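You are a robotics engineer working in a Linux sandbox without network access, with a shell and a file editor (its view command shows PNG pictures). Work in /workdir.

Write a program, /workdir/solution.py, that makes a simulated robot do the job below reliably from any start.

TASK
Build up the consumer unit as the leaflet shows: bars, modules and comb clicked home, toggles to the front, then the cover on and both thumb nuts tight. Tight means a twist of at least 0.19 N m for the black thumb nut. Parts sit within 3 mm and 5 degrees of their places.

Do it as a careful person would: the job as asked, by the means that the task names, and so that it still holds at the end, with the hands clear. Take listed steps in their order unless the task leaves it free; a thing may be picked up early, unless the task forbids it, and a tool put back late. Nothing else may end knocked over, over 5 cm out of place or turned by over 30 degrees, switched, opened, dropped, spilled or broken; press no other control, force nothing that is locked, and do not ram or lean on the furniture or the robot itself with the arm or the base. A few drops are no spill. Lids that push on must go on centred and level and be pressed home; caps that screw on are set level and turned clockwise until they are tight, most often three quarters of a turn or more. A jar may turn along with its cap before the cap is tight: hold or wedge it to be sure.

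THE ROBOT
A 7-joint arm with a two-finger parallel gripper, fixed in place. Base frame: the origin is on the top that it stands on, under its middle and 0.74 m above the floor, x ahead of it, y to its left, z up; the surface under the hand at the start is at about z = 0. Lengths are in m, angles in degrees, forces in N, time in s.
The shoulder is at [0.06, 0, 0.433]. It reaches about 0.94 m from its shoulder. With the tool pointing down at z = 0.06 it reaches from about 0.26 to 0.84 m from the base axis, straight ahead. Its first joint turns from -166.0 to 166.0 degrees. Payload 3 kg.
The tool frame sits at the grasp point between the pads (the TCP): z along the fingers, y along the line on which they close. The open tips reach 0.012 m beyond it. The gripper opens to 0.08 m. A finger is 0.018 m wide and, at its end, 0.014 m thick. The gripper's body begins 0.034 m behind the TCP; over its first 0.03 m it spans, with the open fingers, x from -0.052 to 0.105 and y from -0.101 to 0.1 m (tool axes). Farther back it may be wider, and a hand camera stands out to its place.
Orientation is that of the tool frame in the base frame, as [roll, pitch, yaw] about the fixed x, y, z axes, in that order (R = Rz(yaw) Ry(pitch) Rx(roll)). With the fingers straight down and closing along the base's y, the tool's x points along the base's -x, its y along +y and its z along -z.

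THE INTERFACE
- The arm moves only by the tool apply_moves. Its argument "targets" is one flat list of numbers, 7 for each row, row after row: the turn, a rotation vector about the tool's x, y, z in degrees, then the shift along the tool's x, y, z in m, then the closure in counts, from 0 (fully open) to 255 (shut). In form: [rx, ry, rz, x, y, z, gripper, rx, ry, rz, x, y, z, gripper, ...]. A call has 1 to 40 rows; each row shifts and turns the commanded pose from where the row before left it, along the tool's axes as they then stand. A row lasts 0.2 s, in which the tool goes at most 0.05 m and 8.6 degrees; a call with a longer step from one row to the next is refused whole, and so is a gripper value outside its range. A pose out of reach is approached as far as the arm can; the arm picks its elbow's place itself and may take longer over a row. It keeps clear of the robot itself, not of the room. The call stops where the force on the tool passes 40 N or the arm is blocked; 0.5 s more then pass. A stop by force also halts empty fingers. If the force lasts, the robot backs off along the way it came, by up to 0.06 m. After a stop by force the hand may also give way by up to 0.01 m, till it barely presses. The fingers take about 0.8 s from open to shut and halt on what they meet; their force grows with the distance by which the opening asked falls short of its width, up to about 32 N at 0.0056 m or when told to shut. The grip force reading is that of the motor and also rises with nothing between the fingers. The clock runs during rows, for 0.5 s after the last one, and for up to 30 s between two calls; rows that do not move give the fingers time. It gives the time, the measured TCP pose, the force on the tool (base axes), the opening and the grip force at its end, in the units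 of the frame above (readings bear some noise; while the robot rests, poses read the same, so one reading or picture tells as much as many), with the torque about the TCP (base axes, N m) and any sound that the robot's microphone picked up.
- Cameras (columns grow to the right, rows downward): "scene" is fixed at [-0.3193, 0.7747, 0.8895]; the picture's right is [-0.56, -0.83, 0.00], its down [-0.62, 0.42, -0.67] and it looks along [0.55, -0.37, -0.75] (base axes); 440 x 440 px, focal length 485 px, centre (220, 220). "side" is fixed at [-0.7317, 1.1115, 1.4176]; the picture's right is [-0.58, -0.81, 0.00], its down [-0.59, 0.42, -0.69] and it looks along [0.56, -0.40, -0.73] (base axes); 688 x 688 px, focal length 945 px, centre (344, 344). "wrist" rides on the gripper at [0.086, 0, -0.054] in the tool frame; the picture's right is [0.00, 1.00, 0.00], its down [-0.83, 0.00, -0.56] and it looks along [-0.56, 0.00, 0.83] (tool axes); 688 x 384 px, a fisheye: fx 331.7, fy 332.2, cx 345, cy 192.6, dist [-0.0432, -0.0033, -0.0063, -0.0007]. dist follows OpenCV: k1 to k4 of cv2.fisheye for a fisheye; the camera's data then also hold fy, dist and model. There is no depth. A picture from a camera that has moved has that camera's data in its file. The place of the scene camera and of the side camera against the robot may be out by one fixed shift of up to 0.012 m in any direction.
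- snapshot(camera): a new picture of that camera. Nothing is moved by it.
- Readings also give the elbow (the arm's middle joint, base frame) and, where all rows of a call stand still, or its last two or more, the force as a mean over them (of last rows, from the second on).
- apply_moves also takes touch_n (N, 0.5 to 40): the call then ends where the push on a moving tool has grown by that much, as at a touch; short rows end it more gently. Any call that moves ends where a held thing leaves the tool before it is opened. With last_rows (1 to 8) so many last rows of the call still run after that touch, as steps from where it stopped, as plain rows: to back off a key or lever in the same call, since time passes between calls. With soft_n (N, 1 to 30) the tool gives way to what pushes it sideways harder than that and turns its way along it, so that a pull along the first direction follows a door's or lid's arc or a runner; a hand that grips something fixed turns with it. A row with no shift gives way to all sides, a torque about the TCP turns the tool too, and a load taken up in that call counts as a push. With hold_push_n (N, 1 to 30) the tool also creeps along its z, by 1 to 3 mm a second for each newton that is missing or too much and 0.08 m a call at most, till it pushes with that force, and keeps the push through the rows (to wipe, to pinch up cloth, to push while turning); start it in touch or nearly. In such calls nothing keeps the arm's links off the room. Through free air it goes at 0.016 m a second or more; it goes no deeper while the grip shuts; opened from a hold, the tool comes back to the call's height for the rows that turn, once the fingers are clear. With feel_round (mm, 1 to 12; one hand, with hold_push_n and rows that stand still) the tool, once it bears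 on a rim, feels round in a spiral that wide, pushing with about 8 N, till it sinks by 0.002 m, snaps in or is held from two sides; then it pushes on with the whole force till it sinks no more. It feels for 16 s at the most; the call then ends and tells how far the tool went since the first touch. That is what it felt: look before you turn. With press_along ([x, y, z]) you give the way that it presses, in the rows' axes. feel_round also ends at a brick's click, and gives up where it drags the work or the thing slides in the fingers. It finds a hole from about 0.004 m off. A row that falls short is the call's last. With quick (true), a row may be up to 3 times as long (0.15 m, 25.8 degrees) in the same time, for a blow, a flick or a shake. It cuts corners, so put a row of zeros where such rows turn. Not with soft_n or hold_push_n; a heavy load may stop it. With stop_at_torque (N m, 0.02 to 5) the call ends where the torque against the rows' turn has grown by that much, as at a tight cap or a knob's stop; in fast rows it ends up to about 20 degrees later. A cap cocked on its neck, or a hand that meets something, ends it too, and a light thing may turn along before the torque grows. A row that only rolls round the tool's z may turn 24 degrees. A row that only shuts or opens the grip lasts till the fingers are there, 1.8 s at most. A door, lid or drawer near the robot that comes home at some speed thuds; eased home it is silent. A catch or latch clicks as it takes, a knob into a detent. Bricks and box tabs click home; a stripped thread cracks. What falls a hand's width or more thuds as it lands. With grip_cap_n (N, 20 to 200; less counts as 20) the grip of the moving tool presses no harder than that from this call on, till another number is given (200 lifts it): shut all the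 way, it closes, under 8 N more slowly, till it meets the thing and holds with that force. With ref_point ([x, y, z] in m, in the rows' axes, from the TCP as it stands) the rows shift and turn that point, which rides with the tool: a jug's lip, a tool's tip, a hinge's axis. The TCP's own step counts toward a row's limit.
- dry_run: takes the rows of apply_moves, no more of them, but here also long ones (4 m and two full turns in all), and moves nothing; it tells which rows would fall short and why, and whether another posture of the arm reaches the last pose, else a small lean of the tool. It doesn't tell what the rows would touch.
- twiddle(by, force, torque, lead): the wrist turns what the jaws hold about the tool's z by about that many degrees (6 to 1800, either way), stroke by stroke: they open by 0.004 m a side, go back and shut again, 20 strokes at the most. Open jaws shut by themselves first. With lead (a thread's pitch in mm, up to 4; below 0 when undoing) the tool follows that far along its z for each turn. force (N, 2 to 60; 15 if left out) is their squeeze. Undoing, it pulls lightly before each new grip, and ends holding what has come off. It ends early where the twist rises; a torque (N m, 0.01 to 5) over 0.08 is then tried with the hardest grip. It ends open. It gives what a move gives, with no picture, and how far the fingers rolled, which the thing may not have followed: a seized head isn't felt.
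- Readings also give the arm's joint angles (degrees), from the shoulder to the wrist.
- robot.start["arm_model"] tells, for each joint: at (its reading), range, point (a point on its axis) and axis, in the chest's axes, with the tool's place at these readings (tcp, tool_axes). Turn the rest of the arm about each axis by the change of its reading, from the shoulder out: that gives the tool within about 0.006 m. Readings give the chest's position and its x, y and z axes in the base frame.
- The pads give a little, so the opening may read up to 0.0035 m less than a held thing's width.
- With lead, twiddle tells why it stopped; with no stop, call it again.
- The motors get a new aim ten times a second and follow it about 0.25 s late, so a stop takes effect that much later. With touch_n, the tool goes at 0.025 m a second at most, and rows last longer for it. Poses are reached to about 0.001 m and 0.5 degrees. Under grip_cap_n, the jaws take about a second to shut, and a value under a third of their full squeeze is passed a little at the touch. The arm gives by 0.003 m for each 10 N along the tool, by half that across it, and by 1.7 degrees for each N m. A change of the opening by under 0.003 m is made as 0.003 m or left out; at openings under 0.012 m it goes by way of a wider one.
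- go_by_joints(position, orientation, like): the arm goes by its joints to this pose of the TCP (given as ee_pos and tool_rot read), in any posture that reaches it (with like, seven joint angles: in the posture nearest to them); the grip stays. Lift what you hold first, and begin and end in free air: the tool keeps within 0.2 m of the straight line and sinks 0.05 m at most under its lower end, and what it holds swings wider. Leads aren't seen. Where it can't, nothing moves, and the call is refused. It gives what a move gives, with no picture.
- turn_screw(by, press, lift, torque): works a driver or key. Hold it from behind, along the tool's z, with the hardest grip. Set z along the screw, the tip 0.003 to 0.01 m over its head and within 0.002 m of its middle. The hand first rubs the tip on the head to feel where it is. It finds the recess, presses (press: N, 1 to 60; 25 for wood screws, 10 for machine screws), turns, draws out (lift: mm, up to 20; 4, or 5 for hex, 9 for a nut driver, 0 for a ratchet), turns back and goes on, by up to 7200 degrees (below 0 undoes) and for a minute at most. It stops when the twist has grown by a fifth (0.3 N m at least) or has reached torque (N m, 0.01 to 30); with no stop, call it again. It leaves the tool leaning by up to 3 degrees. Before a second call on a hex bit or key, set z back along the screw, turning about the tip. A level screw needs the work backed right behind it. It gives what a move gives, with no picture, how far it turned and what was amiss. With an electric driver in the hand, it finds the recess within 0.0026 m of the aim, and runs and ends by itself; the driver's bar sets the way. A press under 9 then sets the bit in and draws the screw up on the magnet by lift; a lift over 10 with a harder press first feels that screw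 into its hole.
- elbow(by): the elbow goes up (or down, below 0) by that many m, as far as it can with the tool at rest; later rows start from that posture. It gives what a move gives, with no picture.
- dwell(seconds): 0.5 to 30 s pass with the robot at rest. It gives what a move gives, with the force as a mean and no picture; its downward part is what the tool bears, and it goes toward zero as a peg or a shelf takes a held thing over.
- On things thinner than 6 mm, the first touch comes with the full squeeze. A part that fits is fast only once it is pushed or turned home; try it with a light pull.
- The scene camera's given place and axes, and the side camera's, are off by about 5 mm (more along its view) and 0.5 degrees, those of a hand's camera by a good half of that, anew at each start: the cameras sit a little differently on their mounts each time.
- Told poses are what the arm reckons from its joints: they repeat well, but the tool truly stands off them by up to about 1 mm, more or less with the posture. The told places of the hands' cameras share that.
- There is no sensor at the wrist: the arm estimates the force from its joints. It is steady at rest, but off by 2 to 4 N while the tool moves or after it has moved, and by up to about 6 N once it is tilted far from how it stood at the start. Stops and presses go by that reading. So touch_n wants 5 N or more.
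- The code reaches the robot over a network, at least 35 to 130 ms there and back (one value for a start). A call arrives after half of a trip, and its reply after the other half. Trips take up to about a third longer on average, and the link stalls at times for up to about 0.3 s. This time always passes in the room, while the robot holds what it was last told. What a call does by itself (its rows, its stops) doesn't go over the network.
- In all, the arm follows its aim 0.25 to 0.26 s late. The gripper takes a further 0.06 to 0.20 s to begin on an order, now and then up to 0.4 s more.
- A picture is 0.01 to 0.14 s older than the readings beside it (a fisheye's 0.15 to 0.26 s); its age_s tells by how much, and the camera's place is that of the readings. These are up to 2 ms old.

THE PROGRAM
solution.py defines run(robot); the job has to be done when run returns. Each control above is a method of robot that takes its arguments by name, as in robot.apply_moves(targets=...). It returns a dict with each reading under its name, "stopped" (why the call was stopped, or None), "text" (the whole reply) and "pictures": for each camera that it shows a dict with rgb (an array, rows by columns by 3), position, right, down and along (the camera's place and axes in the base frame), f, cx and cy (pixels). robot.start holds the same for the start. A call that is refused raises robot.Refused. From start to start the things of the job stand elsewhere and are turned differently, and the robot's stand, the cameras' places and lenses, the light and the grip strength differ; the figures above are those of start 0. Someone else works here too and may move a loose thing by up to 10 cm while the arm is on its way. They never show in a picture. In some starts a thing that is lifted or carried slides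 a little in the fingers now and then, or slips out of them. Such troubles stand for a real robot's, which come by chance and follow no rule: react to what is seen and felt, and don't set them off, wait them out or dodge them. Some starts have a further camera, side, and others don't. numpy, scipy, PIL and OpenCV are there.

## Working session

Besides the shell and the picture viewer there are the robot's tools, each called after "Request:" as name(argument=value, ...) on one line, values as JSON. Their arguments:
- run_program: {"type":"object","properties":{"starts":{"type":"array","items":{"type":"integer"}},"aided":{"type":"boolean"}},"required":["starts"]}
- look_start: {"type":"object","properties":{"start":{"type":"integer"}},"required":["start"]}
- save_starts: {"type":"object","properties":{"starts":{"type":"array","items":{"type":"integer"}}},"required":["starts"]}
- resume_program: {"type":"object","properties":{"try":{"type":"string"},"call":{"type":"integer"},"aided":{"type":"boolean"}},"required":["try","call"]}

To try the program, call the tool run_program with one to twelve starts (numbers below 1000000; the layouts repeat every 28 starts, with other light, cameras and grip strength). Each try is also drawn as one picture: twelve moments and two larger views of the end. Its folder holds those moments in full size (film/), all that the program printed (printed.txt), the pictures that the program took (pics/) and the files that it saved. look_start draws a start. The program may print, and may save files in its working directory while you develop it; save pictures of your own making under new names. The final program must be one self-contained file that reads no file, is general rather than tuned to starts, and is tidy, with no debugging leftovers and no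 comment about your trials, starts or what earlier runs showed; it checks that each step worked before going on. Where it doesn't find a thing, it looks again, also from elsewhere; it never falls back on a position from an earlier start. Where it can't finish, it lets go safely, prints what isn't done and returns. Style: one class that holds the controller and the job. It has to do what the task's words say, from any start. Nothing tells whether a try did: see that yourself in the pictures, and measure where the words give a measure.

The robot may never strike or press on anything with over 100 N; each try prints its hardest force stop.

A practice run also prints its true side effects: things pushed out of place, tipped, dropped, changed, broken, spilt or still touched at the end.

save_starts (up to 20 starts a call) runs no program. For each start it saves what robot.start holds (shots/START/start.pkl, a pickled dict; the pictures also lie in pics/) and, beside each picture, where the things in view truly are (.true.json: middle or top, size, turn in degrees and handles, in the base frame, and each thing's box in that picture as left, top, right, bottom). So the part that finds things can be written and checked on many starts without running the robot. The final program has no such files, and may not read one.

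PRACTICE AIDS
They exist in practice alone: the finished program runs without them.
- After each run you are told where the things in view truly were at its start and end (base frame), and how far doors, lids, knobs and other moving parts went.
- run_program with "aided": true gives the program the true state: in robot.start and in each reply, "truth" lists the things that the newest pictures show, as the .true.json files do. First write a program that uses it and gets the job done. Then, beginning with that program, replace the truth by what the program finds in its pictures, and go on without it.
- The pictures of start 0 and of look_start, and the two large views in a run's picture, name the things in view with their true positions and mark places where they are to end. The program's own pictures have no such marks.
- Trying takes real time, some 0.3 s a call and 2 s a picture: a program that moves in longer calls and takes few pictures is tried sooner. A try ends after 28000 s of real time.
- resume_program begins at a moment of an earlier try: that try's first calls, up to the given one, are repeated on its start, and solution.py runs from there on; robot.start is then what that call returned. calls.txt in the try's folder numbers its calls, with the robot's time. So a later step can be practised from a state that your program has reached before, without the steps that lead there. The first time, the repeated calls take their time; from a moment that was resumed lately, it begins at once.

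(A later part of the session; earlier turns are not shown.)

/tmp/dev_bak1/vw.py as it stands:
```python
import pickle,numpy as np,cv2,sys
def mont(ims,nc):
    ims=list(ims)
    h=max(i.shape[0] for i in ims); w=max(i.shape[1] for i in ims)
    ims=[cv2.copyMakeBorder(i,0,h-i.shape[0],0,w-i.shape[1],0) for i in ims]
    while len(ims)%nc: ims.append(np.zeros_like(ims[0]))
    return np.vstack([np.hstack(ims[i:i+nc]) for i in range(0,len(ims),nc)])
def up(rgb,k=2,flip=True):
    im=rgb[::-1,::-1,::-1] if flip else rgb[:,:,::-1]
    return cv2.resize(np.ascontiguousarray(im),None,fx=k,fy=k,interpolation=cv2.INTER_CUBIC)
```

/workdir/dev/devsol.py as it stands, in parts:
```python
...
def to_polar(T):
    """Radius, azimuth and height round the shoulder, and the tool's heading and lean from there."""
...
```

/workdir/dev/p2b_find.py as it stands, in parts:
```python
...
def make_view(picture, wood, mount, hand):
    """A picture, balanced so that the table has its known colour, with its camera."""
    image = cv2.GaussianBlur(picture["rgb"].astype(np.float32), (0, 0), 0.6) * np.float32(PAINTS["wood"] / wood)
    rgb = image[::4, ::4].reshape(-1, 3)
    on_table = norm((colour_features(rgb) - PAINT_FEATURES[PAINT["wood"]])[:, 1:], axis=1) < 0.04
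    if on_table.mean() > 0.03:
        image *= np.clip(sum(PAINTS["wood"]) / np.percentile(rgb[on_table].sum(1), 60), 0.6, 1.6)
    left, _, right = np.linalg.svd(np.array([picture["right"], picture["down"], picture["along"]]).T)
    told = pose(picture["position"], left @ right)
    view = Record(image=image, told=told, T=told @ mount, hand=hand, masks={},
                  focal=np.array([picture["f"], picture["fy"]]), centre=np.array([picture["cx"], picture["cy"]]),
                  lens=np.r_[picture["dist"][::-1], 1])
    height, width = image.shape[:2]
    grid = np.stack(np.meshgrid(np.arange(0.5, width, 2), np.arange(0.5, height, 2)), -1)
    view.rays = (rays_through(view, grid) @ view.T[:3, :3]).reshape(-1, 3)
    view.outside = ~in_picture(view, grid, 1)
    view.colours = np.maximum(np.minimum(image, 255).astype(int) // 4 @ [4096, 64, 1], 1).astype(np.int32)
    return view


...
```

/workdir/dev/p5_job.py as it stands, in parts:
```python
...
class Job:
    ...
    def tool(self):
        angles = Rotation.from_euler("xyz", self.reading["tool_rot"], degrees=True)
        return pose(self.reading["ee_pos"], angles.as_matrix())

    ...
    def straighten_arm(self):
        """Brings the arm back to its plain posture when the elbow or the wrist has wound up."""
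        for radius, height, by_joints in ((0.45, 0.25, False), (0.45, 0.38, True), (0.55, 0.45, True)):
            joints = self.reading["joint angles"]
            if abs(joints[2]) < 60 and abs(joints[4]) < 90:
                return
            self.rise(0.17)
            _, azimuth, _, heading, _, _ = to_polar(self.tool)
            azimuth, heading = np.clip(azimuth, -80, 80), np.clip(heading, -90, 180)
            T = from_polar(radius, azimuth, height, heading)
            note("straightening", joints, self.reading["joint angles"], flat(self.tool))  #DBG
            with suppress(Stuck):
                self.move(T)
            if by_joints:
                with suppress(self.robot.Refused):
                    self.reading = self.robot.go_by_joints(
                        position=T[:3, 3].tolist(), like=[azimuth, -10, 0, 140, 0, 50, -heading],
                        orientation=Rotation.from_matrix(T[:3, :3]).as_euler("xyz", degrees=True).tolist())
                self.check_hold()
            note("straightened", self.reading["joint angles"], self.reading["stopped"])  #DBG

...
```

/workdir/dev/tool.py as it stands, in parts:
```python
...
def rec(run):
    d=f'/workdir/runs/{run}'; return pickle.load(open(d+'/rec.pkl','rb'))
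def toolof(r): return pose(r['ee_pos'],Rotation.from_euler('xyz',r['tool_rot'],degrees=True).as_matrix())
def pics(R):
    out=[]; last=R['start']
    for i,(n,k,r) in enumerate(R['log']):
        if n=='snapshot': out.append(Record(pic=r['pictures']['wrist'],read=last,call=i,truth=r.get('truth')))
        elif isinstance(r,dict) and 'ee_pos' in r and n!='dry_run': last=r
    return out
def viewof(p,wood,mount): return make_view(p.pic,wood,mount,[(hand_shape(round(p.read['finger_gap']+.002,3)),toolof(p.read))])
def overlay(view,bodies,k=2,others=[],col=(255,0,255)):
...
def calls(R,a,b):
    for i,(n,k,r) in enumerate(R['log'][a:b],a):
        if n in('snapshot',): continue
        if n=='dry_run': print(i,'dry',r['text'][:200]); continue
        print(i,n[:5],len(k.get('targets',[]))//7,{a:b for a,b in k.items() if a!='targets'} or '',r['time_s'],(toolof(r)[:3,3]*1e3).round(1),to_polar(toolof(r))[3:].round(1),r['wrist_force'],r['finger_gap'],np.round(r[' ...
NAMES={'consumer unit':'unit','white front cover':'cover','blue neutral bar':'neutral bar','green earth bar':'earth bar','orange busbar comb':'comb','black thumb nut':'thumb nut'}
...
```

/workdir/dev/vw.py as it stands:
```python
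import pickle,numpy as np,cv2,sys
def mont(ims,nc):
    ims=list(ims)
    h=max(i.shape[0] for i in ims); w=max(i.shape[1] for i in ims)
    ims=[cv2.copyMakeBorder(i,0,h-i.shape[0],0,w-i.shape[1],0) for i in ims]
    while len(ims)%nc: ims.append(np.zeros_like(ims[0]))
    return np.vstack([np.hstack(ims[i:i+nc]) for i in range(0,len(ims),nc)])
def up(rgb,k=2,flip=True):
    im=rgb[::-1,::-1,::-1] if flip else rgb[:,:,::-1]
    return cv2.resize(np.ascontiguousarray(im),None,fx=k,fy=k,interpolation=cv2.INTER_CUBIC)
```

Request:
run_program(starts=[28,29,30,31,32,33,34,35,36,37,38,47], aided=true)

```text
start 28: the program ran to its end; ended at 74 s after 35 calls; force stops 0; side effects: none; picture: runs/025_start28/film.png
truly, at the start (base frame, m): consumer unit middle [0.334, 0.3, 0.045], turned -94.0 degrees; white front cover middle [0.375, -0.052, 0.031], turned 1.0 degrees; main isolator middle [0.362, 0.546, 0.037], turned -98.0 degrees; trip module middle [0.412, 0.609, 0.037], turned -92.0 degrees; blue breaker middle [0.216, 0.532, 0.037], turned -91.0 degrees; blue breaker middle [0.141, 0.636, 0.037], turned -105.0 degrees; yellow breaker middle [0.248, 0.583, 0.037], turned -84.0 degrees; green breaker middle [0.243, 0.671, 0.037], turned -110.0 degrees; yellow breaker middle [0.167, 0.733, 0.037], turned -77.0 degrees; green breaker middle [0.424, 0.662, 0.037], turned -92.0 degrees; blank module middle [0.347, 0.751, 0.033], turned -59.0 degrees; blue neutral bar middle [0.181, 0.438, 0.013], turned -76.0 degrees; green earth bar middle [0.159, 0.312, 0.013], turned -105.0 degrees; orange busbar comb middle [0.17, 0.162, 0.02], turned -95.0 degrees; black thumb nut middle [0.296, 0.074, 0.008], turned -91.0 degrees; black thumb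 nut middle [0.441, 0.078, 0.008], turned -78.0 degrees
truly, at the end (base frame, m): consumer unit middle [0.334, 0.3, 0.045], turned -94.0 degrees; white front cover middle [0.375, -0.052, 0.031], turned 1.0 degrees; main isolator middle [0.362, 0.546, 0.037], turned -98.0 degrees; trip module middle [0.412, 0.609, 0.037], turned -92.0 degrees; blue breaker middle [0.216, 0.532, 0.037], turned -91.0 degrees; blue breaker middle [0.141, 0.636, 0.037], turned -105.0 degrees; yellow breaker middle [0.248, 0.583, 0.037], turned -84.0 degrees; green breaker middle [0.243, 0.671, 0.037], turned -110.0 degrees; yellow breaker middle [0.167, 0.733, 0.037], turned -77.0 degrees; green breaker middle [0.424, 0.662, 0.037], turned -92.0 degrees; blank module middle [0.347, 0.751, 0.033], turned -59.0 degrees; blue neutral bar middle [0.181, 0.438, 0.013], turned -76.0 degrees; green earth bar middle [0.159, 0.312, 0.013], turned -105.0 degrees; orange busbar comb middle [0.17, 0.162, 0.02], turned -95.0 degrees; black thumb nut middle [0.296, 0.074, 0.008], turned -91.0 degrees; black thumb nut middle [0.441, 0.078, 0.008], turned -78.0 degrees
Stopped: the hand stopped 7 mm and 0 degrees short. Not fitted: neutral bar, earth bar, main isolator, trip module, blue breaker, blue breaker, yellow breaker, green breaker, yellow breaker, green breaker, blank module, comb, cover, thumb nut, thumb nut.
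time 74.0 calls 35 cpu 13

start 29: the program ran to its end; ended at 1364 s after 534 calls; force stops 0; side effects: none; picture: runs/025_start29/film.png
truly, at the start (base frame, m): consumer unit middle [0.458, -0.035, 0.045], turned -130.0 degrees; white front cover middle [0.198, -0.304, 0.031], turned -42.0 degrees; main isolator middle [0.687, 0.079, 0.037], turned -134.0 degrees; trip module middle [0.682, 0.192, 0.037], turned -131.0 degrees; blue breaker middle [0.563, 0.186, 0.037], turned -137.0 degrees; blue breaker middle [0.471, 0.299, 0.037], turned -102.0 degrees; yellow breaker middle [0.598, 0.208, 0.037], turned -136.0 degrees; green breaker middle [0.586, 0.329, 0.037], turned -139.0 degrees; yellow breaker middle [0.652, 0.389, 0.037], turned -102.0 degrees; green breaker middle [0.701, 0.247, 0.037], turned -131.0 degrees; blank module middle [0.852, 0.148, 0.033], turned -130.0 degrees; blue neutral bar middle [0.405, 0.191, 0.013], turned -131.0 degrees; green earth bar middle [0.372, 0.108, 0.013], turned -135.0 degrees; orange busbar comb middle [0.28, 0.012, 0.02], turned -149.0 degrees; black thumb nut middle [0.208, -0.116, 0.008], turned -150.0 degrees; black thumb nut middle [0.261, -0.173, 0.008], turned -135.0 degrees
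truly, at the end (base frame, m): consumer unit middle [0.458, -0.034, 0.045], turned -130.0 degrees; white front cover middle [0.458, -0.035, 0.062], turned 50.0 degrees; main isolator middle [0.516, 0.035, 0.062], turned -130.0 degrees; trip module middle [0.49, 0.004, 0.062], turned -130.0 degrees; blue breaker middle [0.471, -0.02, 0.062], turned -130.0 degrees; blue breaker middle [0.458, -0.035, 0.062], turned -130.0 degrees; yellow breaker middle [0.445, -0.05, 0.062], turned -130.0 degrees; green breaker middle [0.432, -0.065, 0.062], turned -130.0 degrees; yellow breaker middle [0.419, -0.081, 0.062], turned -130.0 degrees; green breaker middle [0.407, -0.096, 0.062], turned -130.0 degrees; blank module middle [0.394, -0.111, 0.058], turned -130.0 degrees; blue neutral bar middle [0.542, -0.027, 0.043], turned -130.0 degrees; green earth bar middle [0.465, -0.119, 0.043], turned -130.0 degrees; orange busbar comb middle [0.409, -0.02, 0.05], turned -130.0 degrees; black thumb nut middle [0.554, 0.08, 0.083], turned -27.0 degrees; black thumb nut middle [0.361, -0.149, 0.083], turned -120.0 degrees
Setback: the green breaker is no longer in the hand.
Setback: the comb does not stay in sight.
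Setback: the comb is no longer in the hand.
Setback: the comb is no longer in the hand.
The consumer unit is built up.
time 1363.7 calls 534 cpu 194

start 30: the program ran to its end; ended at 1130 s after 462 calls; force stops 0; side effects: none; picture: runs/025_start30/film.png
truly, at the start (base frame, m): consumer unit middle [0.452, -0.044, 0.045], turned -142.0 degrees; white front cover middle [0.157, -0.266, 0.031], turned -42.0 degrees; main isolator middle [0.624, 0.117, 0.037], turned -131.0 degrees; trip module middle [0.734, 0.049, 0.037], turned -136.0 degrees; blue breaker middle [0.552, 0.192, 0.037], turned -145.0 degrees; blue breaker middle [0.536, 0.358, 0.037], turned -145.0 degrees; yellow breaker middle [0.603, 0.215, 0.037], turned -139.0 degrees; green breaker middle [0.459, 0.275, 0.037], turned -121.0 degrees; yellow breaker middle [0.627, 0.284, 0.037], turned -112.0 degrees; green breaker middle [0.718, 0.224, 0.037], turned -140.0 degrees; blank module middle [0.842, 0.172, 0.033], turned -141.0 degrees; blue neutral bar middle [0.384, 0.222, 0.013], turned -162.0 degrees; green earth bar middle [0.27, 0.071, 0.013], turned -135.0 degrees; orange busbar comb middle [0.267, 0.001, 0.02], turned -131.0 degrees; black thumb nut middle [0.178, -0.074, 0.008], turned -133.0 degrees; black thumb nut middle [0.299, -0.237, 0.008], turned -131.0 degrees
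truly, at the end (base frame, m): consumer unit middle [0.45, -0.044, 0.045], turned -143.0 degrees; white front cover middle [0.452, -0.043, 0.062], turned 37.0 degrees; main isolator middle [0.522, 0.011, 0.062], turned -142.0 degrees; trip module middle [0.49, -0.013, 0.062], turned -142.0 degrees; blue breaker middle [0.466, -0.032, 0.062], turned -143.0 degrees; blue breaker middle [0.451, -0.044, 0.062], turned -143.0 degrees; yellow breaker middle [0.435, -0.056, 0.062], turned -143.0 degrees; green breaker middle [0.419, -0.068, 0.062], turned -143.0 degrees; yellow breaker middle [0.403, -0.081, 0.062], turned -143.0 degrees; green breaker middle [0.387, -0.093, 0.062], turned -143.0 degrees; blank module middle [0.371, -0.105, 0.058], turned -143.0 degrees; blue neutral bar middle [0.534, -0.055, 0.043], turned -142.0 degrees; green earth bar middle [0.439, -0.128, 0.043], turned 37.0 degrees; orange busbar comb middle [0.406, -0.019, 0.05], turned -143.0 degrees; black thumb nut middle [0.331, -0.135, 0.083], turned 45.0 degrees; black thumb nut middle [0.569, 0.048, 0.083], turned -140.0 degrees
Setback: the comb does not stay in sight.
The consumer unit is built up.
time 1130.0 calls 462 cpu 124

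start 31: the program ran to its end; ended at 1041 s after 415 calls; force stops 1, the hardest at 40 N; side effects: none; picture: runs/025_start31/film.png
truly, at the start (base frame, m): consumer unit middle [0.439, -0.023, 0.045], turned -132.0 degrees; white front cover middle [0.246, -0.366, 0.031], turned -47.0 degrees; main isolator middle [0.674, 0.091, 0.037], turned -131.0 degrees; trip module middle [0.714, 0.164, 0.037], turned -127.0 degrees; blue breaker middle [0.51, 0.248, 0.037], turned -136.0 degrees; blue breaker middle [0.534, 0.358, 0.037], turned -117.0 degrees; yellow breaker middle [0.511, 0.301, 0.037], turned -131.0 degrees; green breaker middle [0.655, 0.283, 0.037], turned -114.0 degrees; yellow breaker middle [0.682, 0.341, 0.037], turned -123.0 degrees; green breaker middle [0.777, 0.083, 0.037], turned -114.0 degrees; blank module middle [0.854, 0.179, 0.033], turned -169.0 degrees; blue neutral bar middle [0.434, 0.195, 0.013], turned -136.0 degrees; green earth bar middle [0.334, 0.118, 0.013], turned -108.0 degrees; orange busbar comb middle [0.223, 0.01, 0.02], turned -152.0 degrees; black thumb nut middle [0.207, -0.129, 0.008], turned -171.0 degrees; black thumb nut middle [0.326, -0.276, 0.008], turned -146.0 degrees
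truly, at the end (base frame, m): consumer unit middle [0.438, -0.023, 0.045], turned -132.0 degrees; white front cover middle [0.439, -0.023, 0.062], turned 48.0 degrees; main isolator middle [0.498, 0.044, 0.062], turned -132.0 degrees; trip module middle [0.472, 0.015, 0.062], turned -132.0 degrees; blue breaker middle [0.452, -0.008, 0.062], turned -132.0 degrees; blue breaker middle [0.439, -0.023, 0.062], turned -132.0 degrees; yellow breaker middle [0.425, -0.038, 0.062], turned -132.0 degrees; green breaker middle [0.412, -0.053, 0.062], turned -132.0 degrees; yellow breaker middle [0.399, -0.068, 0.062], turned -132.0 degrees; green breaker middle [0.385, -0.083, 0.062], turned -132.0 degrees; blank module middle [0.372, -0.098, 0.058], turned -132.0 degrees; blue neutral bar middle [0.523, -0.018, 0.043], turned -132.0 degrees; green earth bar middle [0.443, -0.108, 0.043], turned -132.0 degrees; orange busbar comb middle [0.39, -0.007, 0.05], turned -132.0 degrees; black thumb nut middle [0.338, -0.135, 0.083], turned 57.0 degrees; black thumb nut middle [0.538, 0.089, 0.083], turned -136.0 degrees
The consumer unit is built up.
time 1040.9 calls 415 cpu 98

start 32: the program ran to its end; ended at 1145 s after 438 calls; force stops 0; side effects: none; picture: runs/025_start32/film.png
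truly, at the start (base frame, m): consumer unit middle [0.367, 0.284, 0.045], turned -89.0 degrees; white front cover middle [0.391, -0.075, 0.031], turned -9.0 degrees; main isolator middle [0.388, 0.522, 0.037], turned -94.0 degrees; trip module middle [0.38, 0.601, 0.037], turned -94.0 degrees; blue breaker middle [0.185, 0.512, 0.037], turned -89.0 degrees; blue breaker middle [0.21, 0.68, 0.037], turned -88.0 degrees; yellow breaker middle [0.156, 0.573, 0.037], turned -97.0 degrees; green breaker middle [0.288, 0.529, 0.037], turned -107.0 degrees; yellow breaker middle [0.148, 0.735, 0.037], turned -78.0 degrees; green breaker middle [0.46, 0.673, 0.037], turned -96.0 degrees; blank module middle [0.344, 0.685, 0.033], turned -75.0 degrees; blue neutral bar middle [0.229, 0.349, 0.013], turned -100.0 degrees; green earth bar middle [0.14, 0.321, 0.013], turned -87.0 degrees; orange busbar comb middle [0.208, 0.153, 0.02], turned -97.0 degrees; black thumb nut middle [0.28, 0.062, 0.008], turned -90.0 degrees; black thumb nut middle [0.372, 0.062, 0.008], turned -92.0 degrees
truly, at the end (base frame, m): consumer unit middle [0.367, 0.281, 0.045], turned -89.0 degrees; white front cover middle [0.367, 0.28, 0.062], turned 91.0 degrees; main isolator middle [0.366, 0.372, 0.062], turned -89.0 degrees; trip module middle [0.366, 0.332, 0.062], turned -89.0 degrees; blue breaker middle [0.368, 0.301, 0.062], turned -89.0 degrees; blue breaker middle [0.368, 0.281, 0.062], turned -89.0 degrees; yellow breaker middle [0.368, 0.261, 0.062], turned -89.0 degrees; green breaker middle [0.369, 0.241, 0.062], turned -89.0 degrees; yellow breaker middle [0.369, 0.221, 0.062], turned -89.0 degrees; green breaker middle [0.369, 0.201, 0.062], turned -89.0 degrees; blank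 module middle [0.37, 0.181, 0.058], turned -89.0 degrees; blue neutral bar middle [0.426, 0.342, 0.043], turned -89.0 degrees; green earth bar middle [0.428, 0.222, 0.043], turned -89.0 degrees; orange busbar comb middle [0.321, 0.261, 0.05], turned -89.0 degrees; black thumb nut middle [0.365, 0.431, 0.083], turned -109.0 degrees; black thumb nut middle [0.37, 0.131, 0.083], turned -151.0 degrees
Setback: the fingers closed to 0 mm on the earth bar.
The consumer unit is built up.
time 1145.1 calls 438 cpu 123

start 33: the program ran to its end; ended at 1030 s after 427 calls; force stops 1, the hardest at 43 N; side effects: none; picture: runs/025_start33/film.png
truly, at the start (base frame, m): consumer unit middle [0.359, 0.295, 0.045], turned -90.0 degrees; white front cover middle [0.496, -0.069, 0.031], turned -2.0 degrees; main isolator middle [0.353, 0.527, 0.037], turned -93.0 degrees; trip module middle [0.377, 0.598, 0.037], turned -86.0 degrees; blue breaker middle [0.204, 0.517, 0.037], turned -87.0 degrees; blue breaker middle [0.115, 0.644, 0.037], turned -96.0 degrees; yellow breaker middle [0.236, 0.561, 0.037], turned -97.0 degrees; green breaker middle [0.262, 0.622, 0.037], turned -91.0 degrees; yellow breaker middle [0.17, 0.7, 0.037], turned -111.0 degrees; green breaker middle [0.422, 0.671, 0.037], turned -76.0 degrees; blank module middle [0.494, 0.724, 0.033], turned -96.0 degrees; blue neutral bar middle [0.231, 0.375, 0.013], turned -93.0 degrees; green earth bar middle [0.163, 0.388, 0.013], turned -75.0 degrees; orange busbar comb middle [0.194, 0.178, 0.02], turned -101.0 degrees; black thumb nut middle [0.257, 0.029, 0.008], turned -110.0 degrees; black thumb nut middle [0.393, 0.05, 0.008], turned -77.0 degrees
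truly, at the end (base frame, m): consumer unit middle [0.359, 0.293, 0.045], turned -90.0 degrees; white front cover middle [0.36, 0.292, 0.062], turned 90.0 degrees; main isolator middle [0.359, 0.384, 0.062], turned -90.0 degrees; trip module middle [0.359, 0.343, 0.062], turned -89.0 degrees; blue breaker middle [0.36, 0.313, 0.062], turned -90.0 degrees; blue breaker middle [0.36, 0.293, 0.062], turned -90.0 degrees; yellow breaker middle [0.36, 0.273, 0.062], turned -90.0 degrees; green breaker middle [0.36, 0.253, 0.062], turned -90.0 degrees; yellow breaker middle [0.36, 0.233, 0.062], turned -90.0 degrees; green breaker middle [0.36, 0.213, 0.062], turned -90.0 degrees; blank module middle [0.36, 0.193, 0.058], turned -90.0 degrees; blue neutral bar middle [0.419, 0.353, 0.043], turned -90.0 degrees; green earth bar middle [0.419, 0.233, 0.043], turned -89.0 degrees; orange busbar comb middle [0.313, 0.273, 0.05], turned -90.0 degrees; black thumb nut middle [0.36, 0.143, 0.083], turned -146.0 degrees; black thumb nut middle [0.358, 0.443, 0.083], turned -73.0 degrees
The consumer unit is built up.
time 1030.1 calls 427 cpu 91

start 34: the program ran to its end; ended at 591 s after 312 calls; force stops 0; side effects: none; picture: runs/025_start34/film.png
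truly, at the start (base frame, m): consumer unit middle [0.344, 0.306, 0.045], turned -92.0 degrees; white front cover middle [0.369, -0.106, 0.031], turned 22.0 degrees; main isolator middle [0.424, 0.543, 0.037], turned -92.0 degrees; trip module middle [0.363, 0.622, 0.037], turned -97.0 degrees; blue breaker middle [0.199, 0.523, 0.037], turned -92.0 degrees; blue breaker middle [0.214, 0.668, 0.037], turned -105.0 degrees; yellow breaker middle [0.313, 0.529, 0.037], turned -89.0 degrees; green breaker middle [0.158, 0.619, 0.037], turned -95.0 degrees; yellow breaker middle [0.175, 0.728, 0.037], turned -79.0 degrees; green breaker middle [0.425, 0.684, 0.037], turned -87.0 degrees; blank module middle [0.477, 0.749, 0.033], turned -59.0 degrees; blue neutral bar middle [0.138, 0.418, 0.013], turned -56.0 degrees; green earth bar middle [0.213, 0.346, 0.013], turned -88.0 degrees; orange busbar comb middle [0.19, 0.2, 0.02], turned -96.0 degrees; black thumb nut middle [0.319, 0.066, 0.008], turned -74.0 degrees; black thumb nut middle [0.431, 0.077, 0.008], turned -115.0 degrees
truly, at the end (base frame, m): consumer unit middle [0.344, 0.306, 0.045], turned -92.0 degrees; white front cover middle [0.369, -0.106, 0.031], turned 22.0 degrees; main isolator middle [0.347, 0.396, 0.062], turned -92.0 degrees; trip module middle [0.346, 0.356, 0.062], turned -92.0 degrees; blue breaker middle [0.345, 0.326, 0.062], turned -92.0 degrees; blue breaker middle [0.344, 0.306, 0.062], turned -92.0 degrees; yellow breaker middle [0.344, 0.286, 0.062], turned -92.0 degrees; green breaker middle [0.343, 0.266, 0.062], turned -92.0 degrees; yellow breaker middle [0.343, 0.246, 0.062], turned -92.0 degrees; green breaker middle [0.342, 0.226, 0.062], turned -92.0 degrees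; blank module middle [0.207, 0.571, 0.033], turned -81.0 degrees; blue neutral bar middle [0.406, 0.364, 0.043], turned -92.0 degrees; green earth bar middle [0.402, 0.244, 0.043], turned -92.0 degrees; orange busbar comb middle [0.19, 0.2, 0.02], turned -96.0 degrees; black thumb nut middle [0.319, 0.066, 0.008], turned -74.0 degrees; black thumb nut middle [0.431, 0.077, 0.008], turned -115.0 degrees
Setback: the main isolator is no longer in the hand.
Setback: the hand stopped 120 mm and 8 degrees short.
Setback: the hand stopped 119 mm and 6 degrees short.
Setback: the hand stopped 119 mm and 6 degrees short.
Setback: the hand stopped 119 mm and 6 degrees short.
Setback: the hand stopped 119 mm and 6 degrees short.
Setback: the hand stopped 119 mm and 6 degrees short.
Setback: the hand stopped 119 mm and 6 degrees short.
Stopped: the blank module could not be fitted. Not fitted: blank module, comb, cover, thumb nut, thumb nut.
time 590.7 calls 312 cpu 109

start 35: the program ran to its end; ended at 279 s after 103 calls; force stops 0; side effects: none; picture: runs/025_start35/film.png
truly, at the start (base frame, m): consumer unit middle [0.334, 0.289, 0.045], turned -94.0 degrees; white front cover middle [0.38, -0.056, 0.031], turned 0.0 degrees; main isolator middle [0.367, 0.532, 0.037], turned -88.0 degrees; trip module middle [0.431, 0.592, 0.037], turned -86.0 degrees; blue breaker middle [0.115, 0.397, 0.037], turned -67.0 degrees; blue breaker middle [0.136, 0.611, 0.037], turned -89.0 degrees; yellow breaker middle [0.233, 0.549, 0.037], turned -63.0 degrees; green breaker middle [0.287, 0.62, 0.037], turned -73.0 degrees; yellow breaker middle [0.145, 0.74, 0.037], turned -88.0 degrees; green breaker middle [0.474, 0.691, 0.037], turned -100.0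 degrees; blank module middle [0.307, 0.728, 0.033], turned -89.0 degrees; blue neutral bar middle [0.199, 0.447, 0.013], turned -92.0 degrees; green earth bar middle [0.148, 0.281, 0.013], turned -86.0 degrees; orange busbar comb middle [0.172, 0.138, 0.02], turned -78.0 degrees; black thumb nut middle [0.294, 0.065, 0.008], turned -95.0 degrees; black thumb nut middle [0.448, 0.061, 0.008], turned -99.0 degrees
truly, at the end (base frame, m): consumer unit middle [0.334, 0.289, 0.045], turned -94.0 degrees; white front cover middle [0.38, -0.056, 0.031], turned 0.0 degrees; main isolator middle [0.367, 0.532, 0.037], turned -88.0 degrees; trip module middle [0.431, 0.592, 0.037], turned -86.0 degrees; blue breaker middle [0.115, 0.397, 0.037], turned -67.0 degrees; blue breaker middle [0.136, 0.611, 0.037], turned -89.0 degrees; yellow breaker middle [0.233, 0.549, 0.037], turned -63.0 degrees; green breaker middle [0.287, 0.62, 0.037], turned -73.0 degrees; yellow breaker middle [0.145, 0.74, 0.037], turned -88.0 degrees; green breaker middle [0.474, 0.691, 0.037], turned -100.0 degrees; blank module middle [0.307, 0.728, 0.033], turned -89.0 degrees; blue neutral bar middle [0.321, 0.288, 0.049], turned 88.0 degrees; green earth bar middle [0.148, 0.281, 0.013], turned -86.0 degrees; orange busbar comb middle [0.172, 0.138, 0.02], turned -78.0 degrees; black thumb nut middle [0.294, 0.065, 0.008], turned -95.0 degrees; black thumb nut middle [0.448, 0.061, 0.008], turned -99.0 degrees
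Setback: the fingers closed to 0 mm on the neutral bar.
Setback: the neutral bar does not click home.
Setback: there is no place for the neutral bar.
Setback: there is no place for the neutral bar.
Setback: there is no place for the neutral bar.
Setback: there is no place for the neutral bar.
Setback: there is no place for the neutral bar.
Stopped: the neutral bar could not be fitted. Not fitted: neutral bar, earth bar, main isolator, trip module, blue breaker, blue breaker, yellow breaker, green breaker, yellow breaker, green breaker, blank module, comb, cover, thumb nut, thumb nut.
time 278.5 calls 103 cpu 57

start 36: the program ran to its end; ended at 1067 s after 398 calls; force stops 0; side effects: none; picture: runs/025_start36/film.png
truly, at the start (base frame, m): consumer unit middle [0.472, -0.038, 0.045], turned -133.0 degrees; white front cover middle [0.182, -0.304, 0.031], turned -50.0 degrees; main isolator middle [0.657, 0.106, 0.037], turned -127.0 degrees; trip module middle [0.746, 0.103, 0.037], turned -132.0 degrees; blue breaker middle [0.494, 0.246, 0.037], turned -155.0 degrees; blue breaker middle [0.512, 0.311, 0.037], turned -140.0 degrees; yellow breaker middle [0.589, 0.238, 0.037], turned -136.0 degrees; green breaker middle [0.628, 0.298, 0.037], turned -113.0 degrees; yellow breaker middle [0.684, 0.183, 0.037], turned -139.0 degrees; green breaker middle [0.752, 0.194, 0.037], turned -146.0 degrees; blank module middle [0.727, 0.333, 0.033], turned -115.0 degrees; blue neutral bar middle [0.387, 0.222, 0.013], turned -157.0 degrees; green earth bar middle [0.372, 0.131, 0.013], turned -140.0 degrees; orange busbar comb middle [0.274, 0.029, 0.02], turned -114.0 degrees; black thumb nut middle [0.267, -0.178, 0.008], turned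 -172.0 degrees; black thumb nut middle [0.343, -0.221, 0.008], turned -121.0 degrees
truly, at the end (base frame, m): consumer unit middle [0.471, -0.038, 0.045], turned -133.0 degrees; white front cover middle [0.472, -0.038, 0.062], turned 47.0 degrees; main isolator middle [0.533, 0.028, 0.062], turned -133.0 degrees; trip module middle [0.506, -0.001, 0.062], turned -133.0 degrees; blue breaker middle [0.472, -0.039, 0.062], turned -133.0 degrees; blue breaker middle [0.486, -0.024, 0.062], turned -133.0 degrees; yellow breaker middle [0.458, -0.053, 0.062], turned -133.0 degrees; green breaker middle [0.445, -0.068, 0.062], turned -133.0 degrees; yellow breaker middle [0.431, -0.083, 0.062], turned -133.0 degrees; green breaker middle [0.418, -0.098, 0.062], turned -133.0 degrees; blank module middle [0.404, -0.112, 0.058], turned -133.0 degrees; blue neutral bar middle [0.556, -0.035, 0.043], turned -133.0 degrees; orange busbar comb middle [0.424, -0.021, 0.05], turned -133.0 degrees; black thumb nut middle [0.37, -0.149, 0.083], turned -155.0 degrees; black thumb nut middle [0.573, 0.072, 0.083], turned 119.0 degrees; consumer unit leaflet middle [0.718, -0.178, 0.133], turned -134.0 degrees
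Setback: the fingers closed to 0 mm on the neutral bar.
Setback: the hand stopped 64 mm and 54 degrees short.
The consumer unit is built up.
time 1066.5 calls 398 cpu 111

start 37: the program ran to its end; ended at 1074 s after 418 calls; force stops 0; side effects: none; picture: runs/025_start37/film.png
truly, at the start (base frame, m): consumer unit middle [0.454, -0.029, 0.045], turned -134.0 degrees; white front cover middle [0.168, -0.284, 0.031], turned -34.0 degrees; main isolator middle [0.615, 0.127, 0.037], turned -137.0 degrees; trip module middle [0.698, 0.139, 0.037], turned -115.0 degrees; blue breaker middle [0.502, 0.236, 0.037], turned -143.0 degrees; blue breaker middle [0.549, 0.389, 0.037], turned -125.0 degrees; yellow breaker middle [0.54, 0.258, 0.037], turned -129.0 degrees; green breaker middle [0.596, 0.281, 0.037], turned -144.0 degrees; yellow breaker middle [0.659, 0.31, 0.037], turned -99.0 degrees; green breaker middle [0.734, 0.208, 0.037], turned -117.0 degrees; blank module middle [0.815, 0.246, 0.033], turned -116.0 degrees; blue neutral bar middle [0.437, 0.196, 0.013], turned -110.0 degrees; green earth bar middle [0.278, 0.086, 0.013], turned -116.0 degrees; orange busbar comb middle [0.282, 0.005, 0.02], turned -143.0 degrees; black thumb nut middle [0.208, -0.112, 0.008], turned -133.0 degrees; black thumb nut middle [0.326, -0.222, 0.008], turned -104.0 degrees
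truly, at the end (base frame, m): consumer unit middle [0.454, -0.028, 0.045], turned -134.0 degrees; white front cover middle [0.454, -0.03, 0.062], turned 46.0 degrees; main isolator middle [0.516, 0.037, 0.062], turned -133.0 degrees; trip module middle [0.489, 0.008, 0.062], turned -134.0 degrees; blue breaker middle [0.468, -0.014, 0.062], turned -134.0 degrees; blue breaker middle [0.454, -0.029, 0.062], turned -134.0 degrees; yellow breaker middle [0.44, -0.043, 0.062], turned -134.0 degrees; green breaker middle [0.427, -0.058, 0.062], turned -134.0 degrees; yellow breaker middle [0.413, -0.072, 0.062], turned -134.0 degrees; green breaker middle [0.399, -0.087, 0.062], turned -134.0 degrees; blank module middle [0.385, -0.101, 0.058], turned -134.0 degrees; blue neutral bar middle [0.539, -0.026, 0.043], turned -133.0 degrees; green earth bar middle [0.456, -0.113, 0.043], turned -134.0 degrees; orange busbar comb middle [0.406, -0.011, 0.05], turned -133.0 degrees; black thumb nut middle [0.35, -0.137, 0.083], turned 70.0 degrees; black thumb nut middle [0.557, 0.08, 0.083], turned -115.0 degrees
The consumer unit is built up.
time 1074.0 calls 418 cpu 123

start 38: the program ran to its end; ended at 1180 s after 501 calls; force stops 0; side effects: none; picture: runs/025_start38/film.png
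truly, at the start (base frame, m): consumer unit middle [0.458, 0.091, 0.045], turned -135.0 degrees; white front cover middle [0.262, -0.244, 0.031], turned -31.0 degrees; main isolator middle [0.673, 0.225, 0.037], turned -116.0 degrees; trip module middle [0.721, 0.294, 0.037], turned -137.0 degrees; blue breaker middle [0.537, 0.345, 0.037], turned -119.0 degrees; blue breaker middle [0.662, 0.436, 0.037], turned -139.0 degrees; yellow breaker middle [0.588, 0.376, 0.037], turned -131.0 degrees; green breaker middle [0.516, 0.458, 0.037], turned -105.0 degrees; yellow breaker middle [0.615, 0.538, 0.037], turned -160.0 degrees; green breaker middle [0.774, 0.312, 0.037], turned -133.0 degrees; blank module middle [0.749, 0.434, 0.033], turned -111.0 degrees; blue neutral bar middle [0.39, 0.346, 0.013], turned -125.0 degrees; green earth bar middle [0.401, 0.28, 0.013], turned -131.0 degrees; orange busbar comb middle [0.216, 0.133, 0.02], turned -139.0 degrees; black thumb nut middle [0.181, 0.03, 0.008], turned -132.0 degrees; black thumb nut middle [0.264, -0.025, 0.008], turned -137.0 degrees
truly, at the end (base frame, m): 
Setback: the blank module is no longer in the hand.
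Setback: the thumb nut is no longer in the hand.
Setback: the hand stopped 95 mm and 0 degrees short.
Setback: there is no place for the thumb nut.
Setback: there is no place for the thumb nut.
Setback: the hand cannot get at the thumb nut.
Setback: the hand cannot get at the thumb nut.
Setback: the hand cannot get at the thumb nut.
Setback: the hand cannot get at the thumb nut.
Setback: the hand cannot get at the thumb nut.
Setback: the hand cannot get at the thumb nut.
Setback: the hand cannot get at the thumb nut.
Stopped: the thumb nut could not be fitted. Not fitted: thumb nut.
time 1180.0 calls 501 cpu 180

start 47: the program ran to its end; ended at 74 s after 35 calls; force stops 0; side effects: none; picture: runs/025_start47/film.png
truly, at the start (base frame, m): consumer unit middle [0.325, 0.295, 0.045], turned -88.0 degrees; white front cover middle [0.339, -0.102, 0.031], turned 9.0 degrees; main isolator middle [0.353, 0.543, 0.037], turned -83.0 degrees; trip module middle [0.348, 0.619, 0.037], turned -79.0 degrees; blue breaker middle [0.108, 0.441, 0.037], turned -102.0 degrees; blue breaker middle [0.194, 0.684, 0.037], turned -92.0 degrees; yellow breaker middle [0.219, 0.559, 0.037], turned -108.0 degrees; green breaker middle [0.165, 0.622, 0.037], turned -74.0 degrees; yellow breaker middle [0.232, 0.733, 0.037], turned -71.0 degrees; green breaker middle [0.481, 0.667, 0.037], turned -112.0 degrees; blank module middle [0.394, 0.739, 0.033], turned -71.0 degrees; blue neutral bar middle [0.137, 0.357, 0.013], turned -83.0 degrees; green earth bar middle [0.182, 0.381, 0.013], turned -95.0 degrees; orange busbar comb middle [0.174, 0.209, 0.02], turned -88.0 degrees; black thumb nut middle [0.158, 0.075, 0.008], turned -120.0 degrees;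 black thumb nut middle [0.459, 0.073, 0.008], turned -81.0 degrees
truly, at the end (base frame, m): consumer unit middle [0.325, 0.295, 0.045], turned -88.0 degrees; white front cover middle [0.339, -0.102, 0.031], turned 9.0 degrees; main isolator middle [0.353, 0.543, 0.037], turned -83.0 degrees; trip module middle [0.348, 0.619, 0.037], turned -79.0 degrees; blue breaker middle [0.108, 0.441, 0.037], turned -102.0 degrees; blue breaker middle [0.194, 0.684, 0.037], turned -92.0 degrees; yellow breaker middle [0.219, 0.559, 0.037], turned -108.0 degrees; green breaker middle [0.165, 0.622, 0.037], turned -74.0 degrees; yellow breaker middle [0.232, 0.733, 0.037], turned -71.0 degrees; green breaker middle [0.481, 0.667, 0.037], turned -112.0 degrees; blank module middle [0.394, 0.739, 0.033], turned -71.0 degrees; blue neutral bar middle [0.137, 0.357, 0.013], turned -83.0 degrees; green earth bar middle [0.182, 0.381, 0.013], turned -95.0 degrees; orange busbar comb middle [0.174, 0.209, 0.02], turned -88.0 degrees; black thumb nut middle [0.158, 0.075, 0.008], turned -120.0 degrees; black thumb nut middle [0.459, 0.073, 0.008], turned -81.0 degrees
Stopped: the hand stopped 8 mm and 0 degrees short. Not fitted: neutral bar, earth bar, main isolator, trip module, blue breaker, blue breaker, yellow breaker, green breaker, yellow breaker, green breaker, blank module, comb, cover, thumb nut, thumb nut.
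time 73.9 calls 35 cpu 10
```

```bash
cd /workdir; cat > dev/c.py <<'E'
import sys
exec(open('/workdir/dev/tool.py').read())
R=rec(sys.argv[1]+'/'); a=int(sys.argv[2]); b=int(sys.argv[3])
for i,(n,k,r) in list(enumerate(R['log']))[a:b]:
    if n=='snapshot': print(i,'pic',sum(x[0]=='snapshot' for x in R['log'][:i])); continue
    if not isinstance(r,dict): print(i,n,'REFUSED',r); continue
    if n=='dry_run': print(i,'dry',r['text'][:120].replace('\n','|')); continue
    print(i,n[:5],len(k.get('targets',[]))//7,{a:b for a,b in k.items() if a not in('targets','position','orientation','like')} or '',r['time_s'],(toolof(r)[:3,3]*1e3).round().astype(int),to_polar(toolof(r))[3:].round().astype(int),r['wrist_force'],r['finger_gap'],np.round(r['joint angles']).astype(int),(r['stopped'] or '')[:90],[str(r[x])[:110] for x in r if 'reach' in x or 'heard' in x] or '')
E
cat runs/025_start28/notes.txt | grep -v '\[pic' | cut -c1-220; python3 dev/c.py 025_start28 22 36; grep -v '\[pic' runs/025_start47/notes.txt | cut -c1-220 | tail -4
```

```text
  search unit [(0.46, (333, 300, 0, -95), 0, 0), (0.4, (334, 300, 0, 86), 0, 0), (0.37, (333, 280, 0, -94), 0, 0)]
  search cover [(0.64, (376, -52, 0, -180), 0, 0), (0.63, (376, -52, 0, 0), 0, 0), (0.23, (286, 38, 0, -91), 0, 0)]
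  search leaflet [(0.5, (534, 380, 2, -82), 30, 0), (0.26, (-98, 661, 2, 90), 30, 0), (0.24, (730, 400, 2, 178), 30, 0)]
   stopped: ["row 10 (row 10: the arm would meet the robot's body; short by 0.006 m and 0.0 degrees)"] [-0.5, -0.9, -0.6]
STOPPED the hand stopped 7 mm and 0 degrees short
straightening [129.2, -43.0, -105.4, 155.6, -77.8, 42.1, 97.1] [128.8, -42.8, -105.0, 155.7, -77.7, 42.0, 97.0] (331, 233, 171, 176)
straightened [131.9, -44.9, -94.4, 142.1, -61.2, 53.7, 87.3] None
straightening [131.9, -44.9, -94.4, 142.1, -61.2, 53.7, 87.3] [131.9, -44.9, -94.4, 142.1, -61.2, 53.7, 87.3] (400, 294, 250, 175)
straightened [39.5, -12.9, 1.2, 141.0, 0.3, 52.1, 45.2] None
22 apply 14  42.6 [330 385 359] [90  0  0] [-0.7, -1.6, -1.1] 0.08 [138 -42 -78 136 -47  65 -56]  
23 pic 11
24 apply 26  59.8 [311 402 161] [-63   0   0] [-0.5, -0.5, 0.3] 0.08 [ 164  -54 -112  135  -75   51  110]  
25 pic 12
26 apply 13  62.5 [301 207 160] [-45   0   0] [-0.5, -0.9, -0.6] 0.08 [ 124  -41 -106  161  -83   39  100]  ["row 10 (row 10: the arm would meet the robot's body; short by 0.006 m and 0.0 degrees)"]
27 apply 1  63.2 [301 207 160] [-45   0   0] [-0.5, -1.4, -0.7] 0.08 [ 124  -41 -106  161  -83   39  100]  
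28 apply 2  64.2 [331 233 169] [-45   0   0] [-1.1, -2.2, -1.2] 0.08 [ 129  -43 -105  156  -78   42   97]  
29 apply 1  65.0 [331 233 171] [-45   0   0] [-0.4, -0.7, -2.3] 0.08 [ 129  -43 -105  156  -78   42   97]  
30 apply 10  67.5 [400 294 250] [-45   0   0] [-0.7, -0.6, -2.0] 0.08 [132 -45 -94 142 -61  54  87]  
31 apply 1  68.3 [400 294 250] [-45   0   0] [-0.7, -0.6, -2.0] 0.08 [132 -45 -94 142 -61  54  87]  
32 apply 7  70.2 [401 294 380] [-45   0   0] [0.9, -0.4, -0.8] 0.08 [120 -48 -72 138 -49  70  82]  
33 go_by 0  73.3 [401 294 380] [-45   0   0] [0.9, -2.0, 1.2] 0.08 [ 40 -13   1 141   0  52  45]  
34 apply 1  74.0 [401 294 380] [-45   0   0] [0.9, -2.0, 1.1] 0.08 [ 40 -13   1 141   0  52  45]  
straightening [127.7, -41.0, -105.5, 156.0, -76.3, 40.3, 88.0] [127.6, -40.9, -105.5, 156.0, -76.5, 40.2, 88.1] (337, 224, 170, -178)
straightened [130.3, -43.5, -94.8, 142.2, -60.0, 52.4, 78.1] None
straightening [130.3, -43.5, -94.8, 142.2, -60.0, 52.4, 78.1] [130.3, -43.5, -94.8, 142.2, -60.0, 52.4, 78.1] (410, 283, 250, -178)
straightened [38.0, -13.0, 1.0, 141.3, 0.5, 51.8, 36.4] None
```

```bash
cd /workdir; grep -v '\[pic' runs/025_start34/notes.txt | sed -n '/blank module., (100/,$p' | head -40 | cut -c1-230
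```

```text
== ('blank module', (100, 0, 25)) 0 549.8 [61.0, 15.6, -15.1, 159.5, 26.0, 6.6, -67.5]
   call 278 cpu 108
  plan blank module 7.15 [  0.85  60.92   0.06 -30.15 -20.09 -34.59] 0.033 (78, 494, 0, -92) [ 0.  0. 20.] [ 0.  0. 20.]
  search blank module [(0.66, (477, 749, 0, -59), 0, 0), (0.65, (477, 749, 0, -59), 0, 0), (0.59, (477, 749, 0, 121), 0, 0)]
  plan blank module 6.15 [  0.85  61.     0.06 -30.49 -20.3  -34.47] 0.033 (78, 494, 0, -92) [ 0.  0. 20.] [ 0.  0. 20.]
   stopped: ["row 15 (row 15: the arm would meet the robot's body; short by 0.02 m and 2.0 degrees)"] [-0.6, -0.6, -2.7]
SETBACK the hand stopped 120 mm and 8 degrees short
== ('blank module', (100, 0, 25)) 1 570.2 [125.1, 35.8, -36.2, 123.0, -32.3, 31.4, 118.1]
   call 287 cpu 108
   in hand [ 0.19  0.    2.39 -0.    3.83 -0.02] 0.65 
   stopped: ["row 3 (row 3: the arm would meet the robot's body; short by 0.027 m and 2.0 degrees)"] [-0.7, -1.3, -2.8]
SETBACK the hand stopped 119 mm and 6 degrees short
== ('blank module', (100, 0, 25)) 2 572.5 [125.5, 35.8, -36.3, 123.0, -32.3, 31.9, 118.7]
   call 290 cpu 108
   in hand [-0.38  0.05  0.27  0.    0.52  0.05] 0.66 
   stopped: ["row 3 (row 3: the arm would meet the robot's body; short by 0.028 m and 2.0 degrees)"] [-0.6, -1.3, -3.0]
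SETBACK the hand stopped 119 mm and 6 degrees short
== ('blank module', (100, 0, 25)) 3 574.8 [125.5, 35.8, -36.3, 123.0, -32.3, 31.8, 118.7]
   call 293 cpu 108
   in hand [ 0.    0.01 -0.05 -0.   -0.09 -0.01] 0.67 
   stopped: ["row 3 (row 3: the arm would meet the robot's body; short by 0.028 m and 2.0 degrees)"] [-0.5, -1.3, -2.9]
SETBACK the hand stopped 119 mm and 6 degrees short
== ('blank module', (100, 0, 25)) 4 577.0 [125.5, 35.8, -36.3, 123.0, -32.3, 31.8, 118.7]
   call 296 cpu 108
   in hand [ 0.02  0.    0.    0.   -0.01  0.  ] 0.67 
   stopped: ["row 3 (row 3: the arm would meet the robot's body; short by 0.028 m and 2.0 degrees)"] [-0.7, -1.3, -2.8]
SETBACK the hand stopped 119 mm and 6 degrees short
== ('blank module', (100, 0, 25)) 5 579.3 [125.5, 35.8, -36.3, 123.0, -32.3, 31.9, 118.7]
   call 299 cpu 108
   in hand [-0.01 -0.   -0.02  0.   -0.05 -0.01] 0.67 
   stopped: ["row 3 (row 3: the arm would meet the robot's body; short by 0.028 m and 2.0 degrees)"] [-0.7, -1.4, -3.0]
SETBACK the hand stopped 119 mm and 6 degrees short
== ('blank module', (100, 0, 25)) 6 581.6 [125.5, 35.8, -36.3, 123.0, -32.3, 31.8, 118.7]
   call 302 cpu 109
   in hand [ 0.01  0.01  0.01  0.01  0.03 -0.  ] 0.66 
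   stopped: ["row 3 (row 3: the arm would meet the robot's body; short by 0.028 m and 2.0 degrees)"] [-0.6, -1.2, -2.8]
SETBACK the hand stopped 119 mm and 6 degrees short
STOPPED the blank module could not be fitted
   in hand [-0.02  0.01  0.04 -0.03  0.05 -0.  ] 0.66 
   stopped: ["row 3 (row 3: the arm would meet the robot's body; short by 0.028 m and 2.0 degrees)"] [-0.6, -1.2, -2.9]
```

```bash
cd /workdir; grep -v '\[pic' runs/025_start35/notes.txt | sed -n '/neutral bar., (-60/,$p' | head -70 | cut -c1-230
```

```text
== ('neutral bar', (-60, 60, 30.5)) 0 68.6 [88.8, 16.1, -35.1, 153.7, 35.7, 15.8, 33.8]
   call 30 cpu 35
  plan neutral bar 0.71 [ 0.47 72.74  0.02 15.81  0.    0.  ] 0.03 seat [ 0.  0. 20.] [ 0.  0. 20.]
  search neutral bar [(0.46, (199, 447, 0, -91), 0, 0), (0.41, (199, 447, 0, 88), 0, 0), (0.16, (198, 384, 0, -92), 0, 0)]
  plan neutral bar -0.29 [ 0.47 72.69  0.02 15.82  0.    0.  ] 0.03 seat [ 0.  0. 20.] [ 0.  0. 20.]
SETBACK the fingers closed to 0 mm on the neutral bar
== ('neutral bar', (-60, 60, 30.5)) 1 109.4 [78.1, 44.3, -1.8, 132.4, 19.4, 3.6, -30.9]
   call 37 cpu 36
  search neutral bar [(0.34, (150, 486, 0, -95), 0, 0), (0.28, (151, 485, 0, -95), 2, 3), (0.28, (150, 485, -1, -95), 2, 3)]
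  plan neutral bar 0.99 [  0.49  79.53   0.02 185.46   0.     0.  ] 0.03 seat [ 0.  0. 20.] [ 0.  0. 20.]
  search neutral bar [(0.37, (150, 486, 0, 85), 0, 0), (0.33, (150, 486, 0, 85), 1, 3), (0.22, (146, 445, 0, 85), 0, 0)]
  plan neutral bar -0.01 [  0.49  79.51   0.02 185.54   0.     0.  ] 0.03 seat [ 0.  0. 20.] [ 0.  0. 20.]
   in hand [-0.28 -0.35  1.19  0.19  0.61 -0.01] 0.61 
   unit [ 0.31  0.09 -0.    0.   -0.   -0.1 ] 0.65
   in hand [ 0.19  0.21 -0.53 -0.12 -0.67  0.07] 0.57 
   error [-0.06 -0.04 -1.13  0.2  -0.62 -0.23] 0.22 unit [ 0.07 -0.1   0.19 -0.03 -0.07  0.04]
   lowered [ 0.35 -0.12  6.07  0.2  -0.62 -0.23] [-1.1, 0.4, 2.7] None
   pressed {'hold_push_n': 24} (270, 234, 49, -94) [-3.1, 2.3, 21.5] None
   pressed {'hold_push_n': 30} (270, 234, 49, -94) [-3.8, 0.5, 27.7] None
   pressed {'hold_push_n': 30, 'feel_round': 2} (271, 233, 49, -94) [2.0, 3.5, 7.2] None
   in hand [ 0.21 -0.02  1.81  0.42 -4.5  -0.16] 0.66 
   unit [-0.01  0.11 -0.    0.   -0.    0.04] 0.63
   in hand [-0.15  0.14  0.25 -0.05  0.18 -0.06] 0.62 
   error [-0.19 -0.31 -0.04 -0.09  0.29 -0.3 ] 0.55 unit [ 0.03 -0.3   0.11 -0.03 -0.04  0.05]
   in hand [ 0.08  0.09  0.01 -0.03 -0.01  0.01] 0.61 
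   error [-0.27 -0.21  0.14 -0.08  0.27 -0.3 ] 0.44 unit [ 0.04 -0.31  0.08 -0.05 -0.05  0.05]
   lowered [-0.48 -0.03  6.44 -0.08  0.27 -0.3 ] [1.1, -0.3, 2.0] None
   pressed {'hold_push_n': 24} (270, 234, 48, -94) [-1.6, 1.9, 22.9] None
   pressed {'hold_push_n': 30} (270, 234, 48, -94) [-2.4, -0.1, 28.2] None
   pressed {'hold_push_n': 30, 'feel_round': 2} (270, 236, 48, -89) [-0.9, 0.2, 5.1] None
   in hand [ 0.29  0.04 -0.57  0.5  -4.72 -0.12] 0.62 
   unit [-0.21 -0.14 -0.    0.   -0.    0.11] 0.66
   in hand [ 0.21 -0.1   0.18  0.05 -0.38  0.01] 0.57 
   error [ 0.27 -0.02  0.19  0.28 -0.51 -0.02] 0.27 unit [ 0.12 -0.23 -0.07 -0.01 -0.03 -0.06]
   lowered [-0.44  0.13  5.99  0.28 -0.51 -0.02] [0.3, 1.0, 0.7] None
   pressed {'hold_push_n': 24} (270, 233, 50, -93) [-1.8, -0.2, 25.7] None
   pressed {'hold_push_n': 30} (270, 233, 49, -93) [-2.8, -0.1, 28.8] None
   pressed {'hold_push_n': 30, 'feel_round': 2} (270, 232, 50, -92) [1.4, -0.1, 6.8] None
SETBACK the neutral bar does not click home
== ('neutral bar', (-60, 60, 30.5)) 2 258.2 [77.4, 28.8, -16.2, 150.1, 123.2, 12.3, -147.6]
   call 85 cpu 57
   in hand [ 0.07 -0.13  0.32  0.23 -0.1  -0.07] 0.62 
SETBACK there is no place for the neutral bar
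== ('neutral bar', (-60, 60, 30.5)) 3 261.3 [77.5, 3.4, -24.3, 161.0, 35.6, 9.5, -69.9]
   call 88 cpu 57
   in hand [-0.03 -0.03 -0.12  0.1  -0.18  0.05] 0.61 
SETBACK there is no place for the neutral bar
== ('neutral bar', (-60, 60, 30.5)) 4 262.3 [77.5, 3.4, -24.3, 161.0, 35.6, 9.4, -69.9]
   call 90 cpu 57
   in hand [ 0.01 -0.01 -0.01  0.01 -0.    0.02] 0.61 
SETBACK there is no place for the neutral bar
== ('neutral bar', (-60, 60, 30.5)) 5 263.2 [77.5, 3.4, -24.3, 161.0, 35.6, 9.4, -69.9]
   call 92 cpu 57
   in hand [ 0.01  0.01  0.   -0.01  0.04 -0.02] 0.6 
SETBACK there is no place for the neutral bar
== ('neutral bar', (-60, 60, 30.5)) 6 264.1 [77.5, 3.4, -24.3, 161.0, 35.6, 9.4, -69.9]
   call 94 cpu 57
   in hand [ 0.01 -0.01 -0.01 -0.02  0.01  0.01] 0.61 
SETBACK there is no place for the neutral bar
STOPPED the neutral bar could not be fitted
   in hand [-0.03  0.01  0.05 -0.02  0.02  0.01] 0.61 
```

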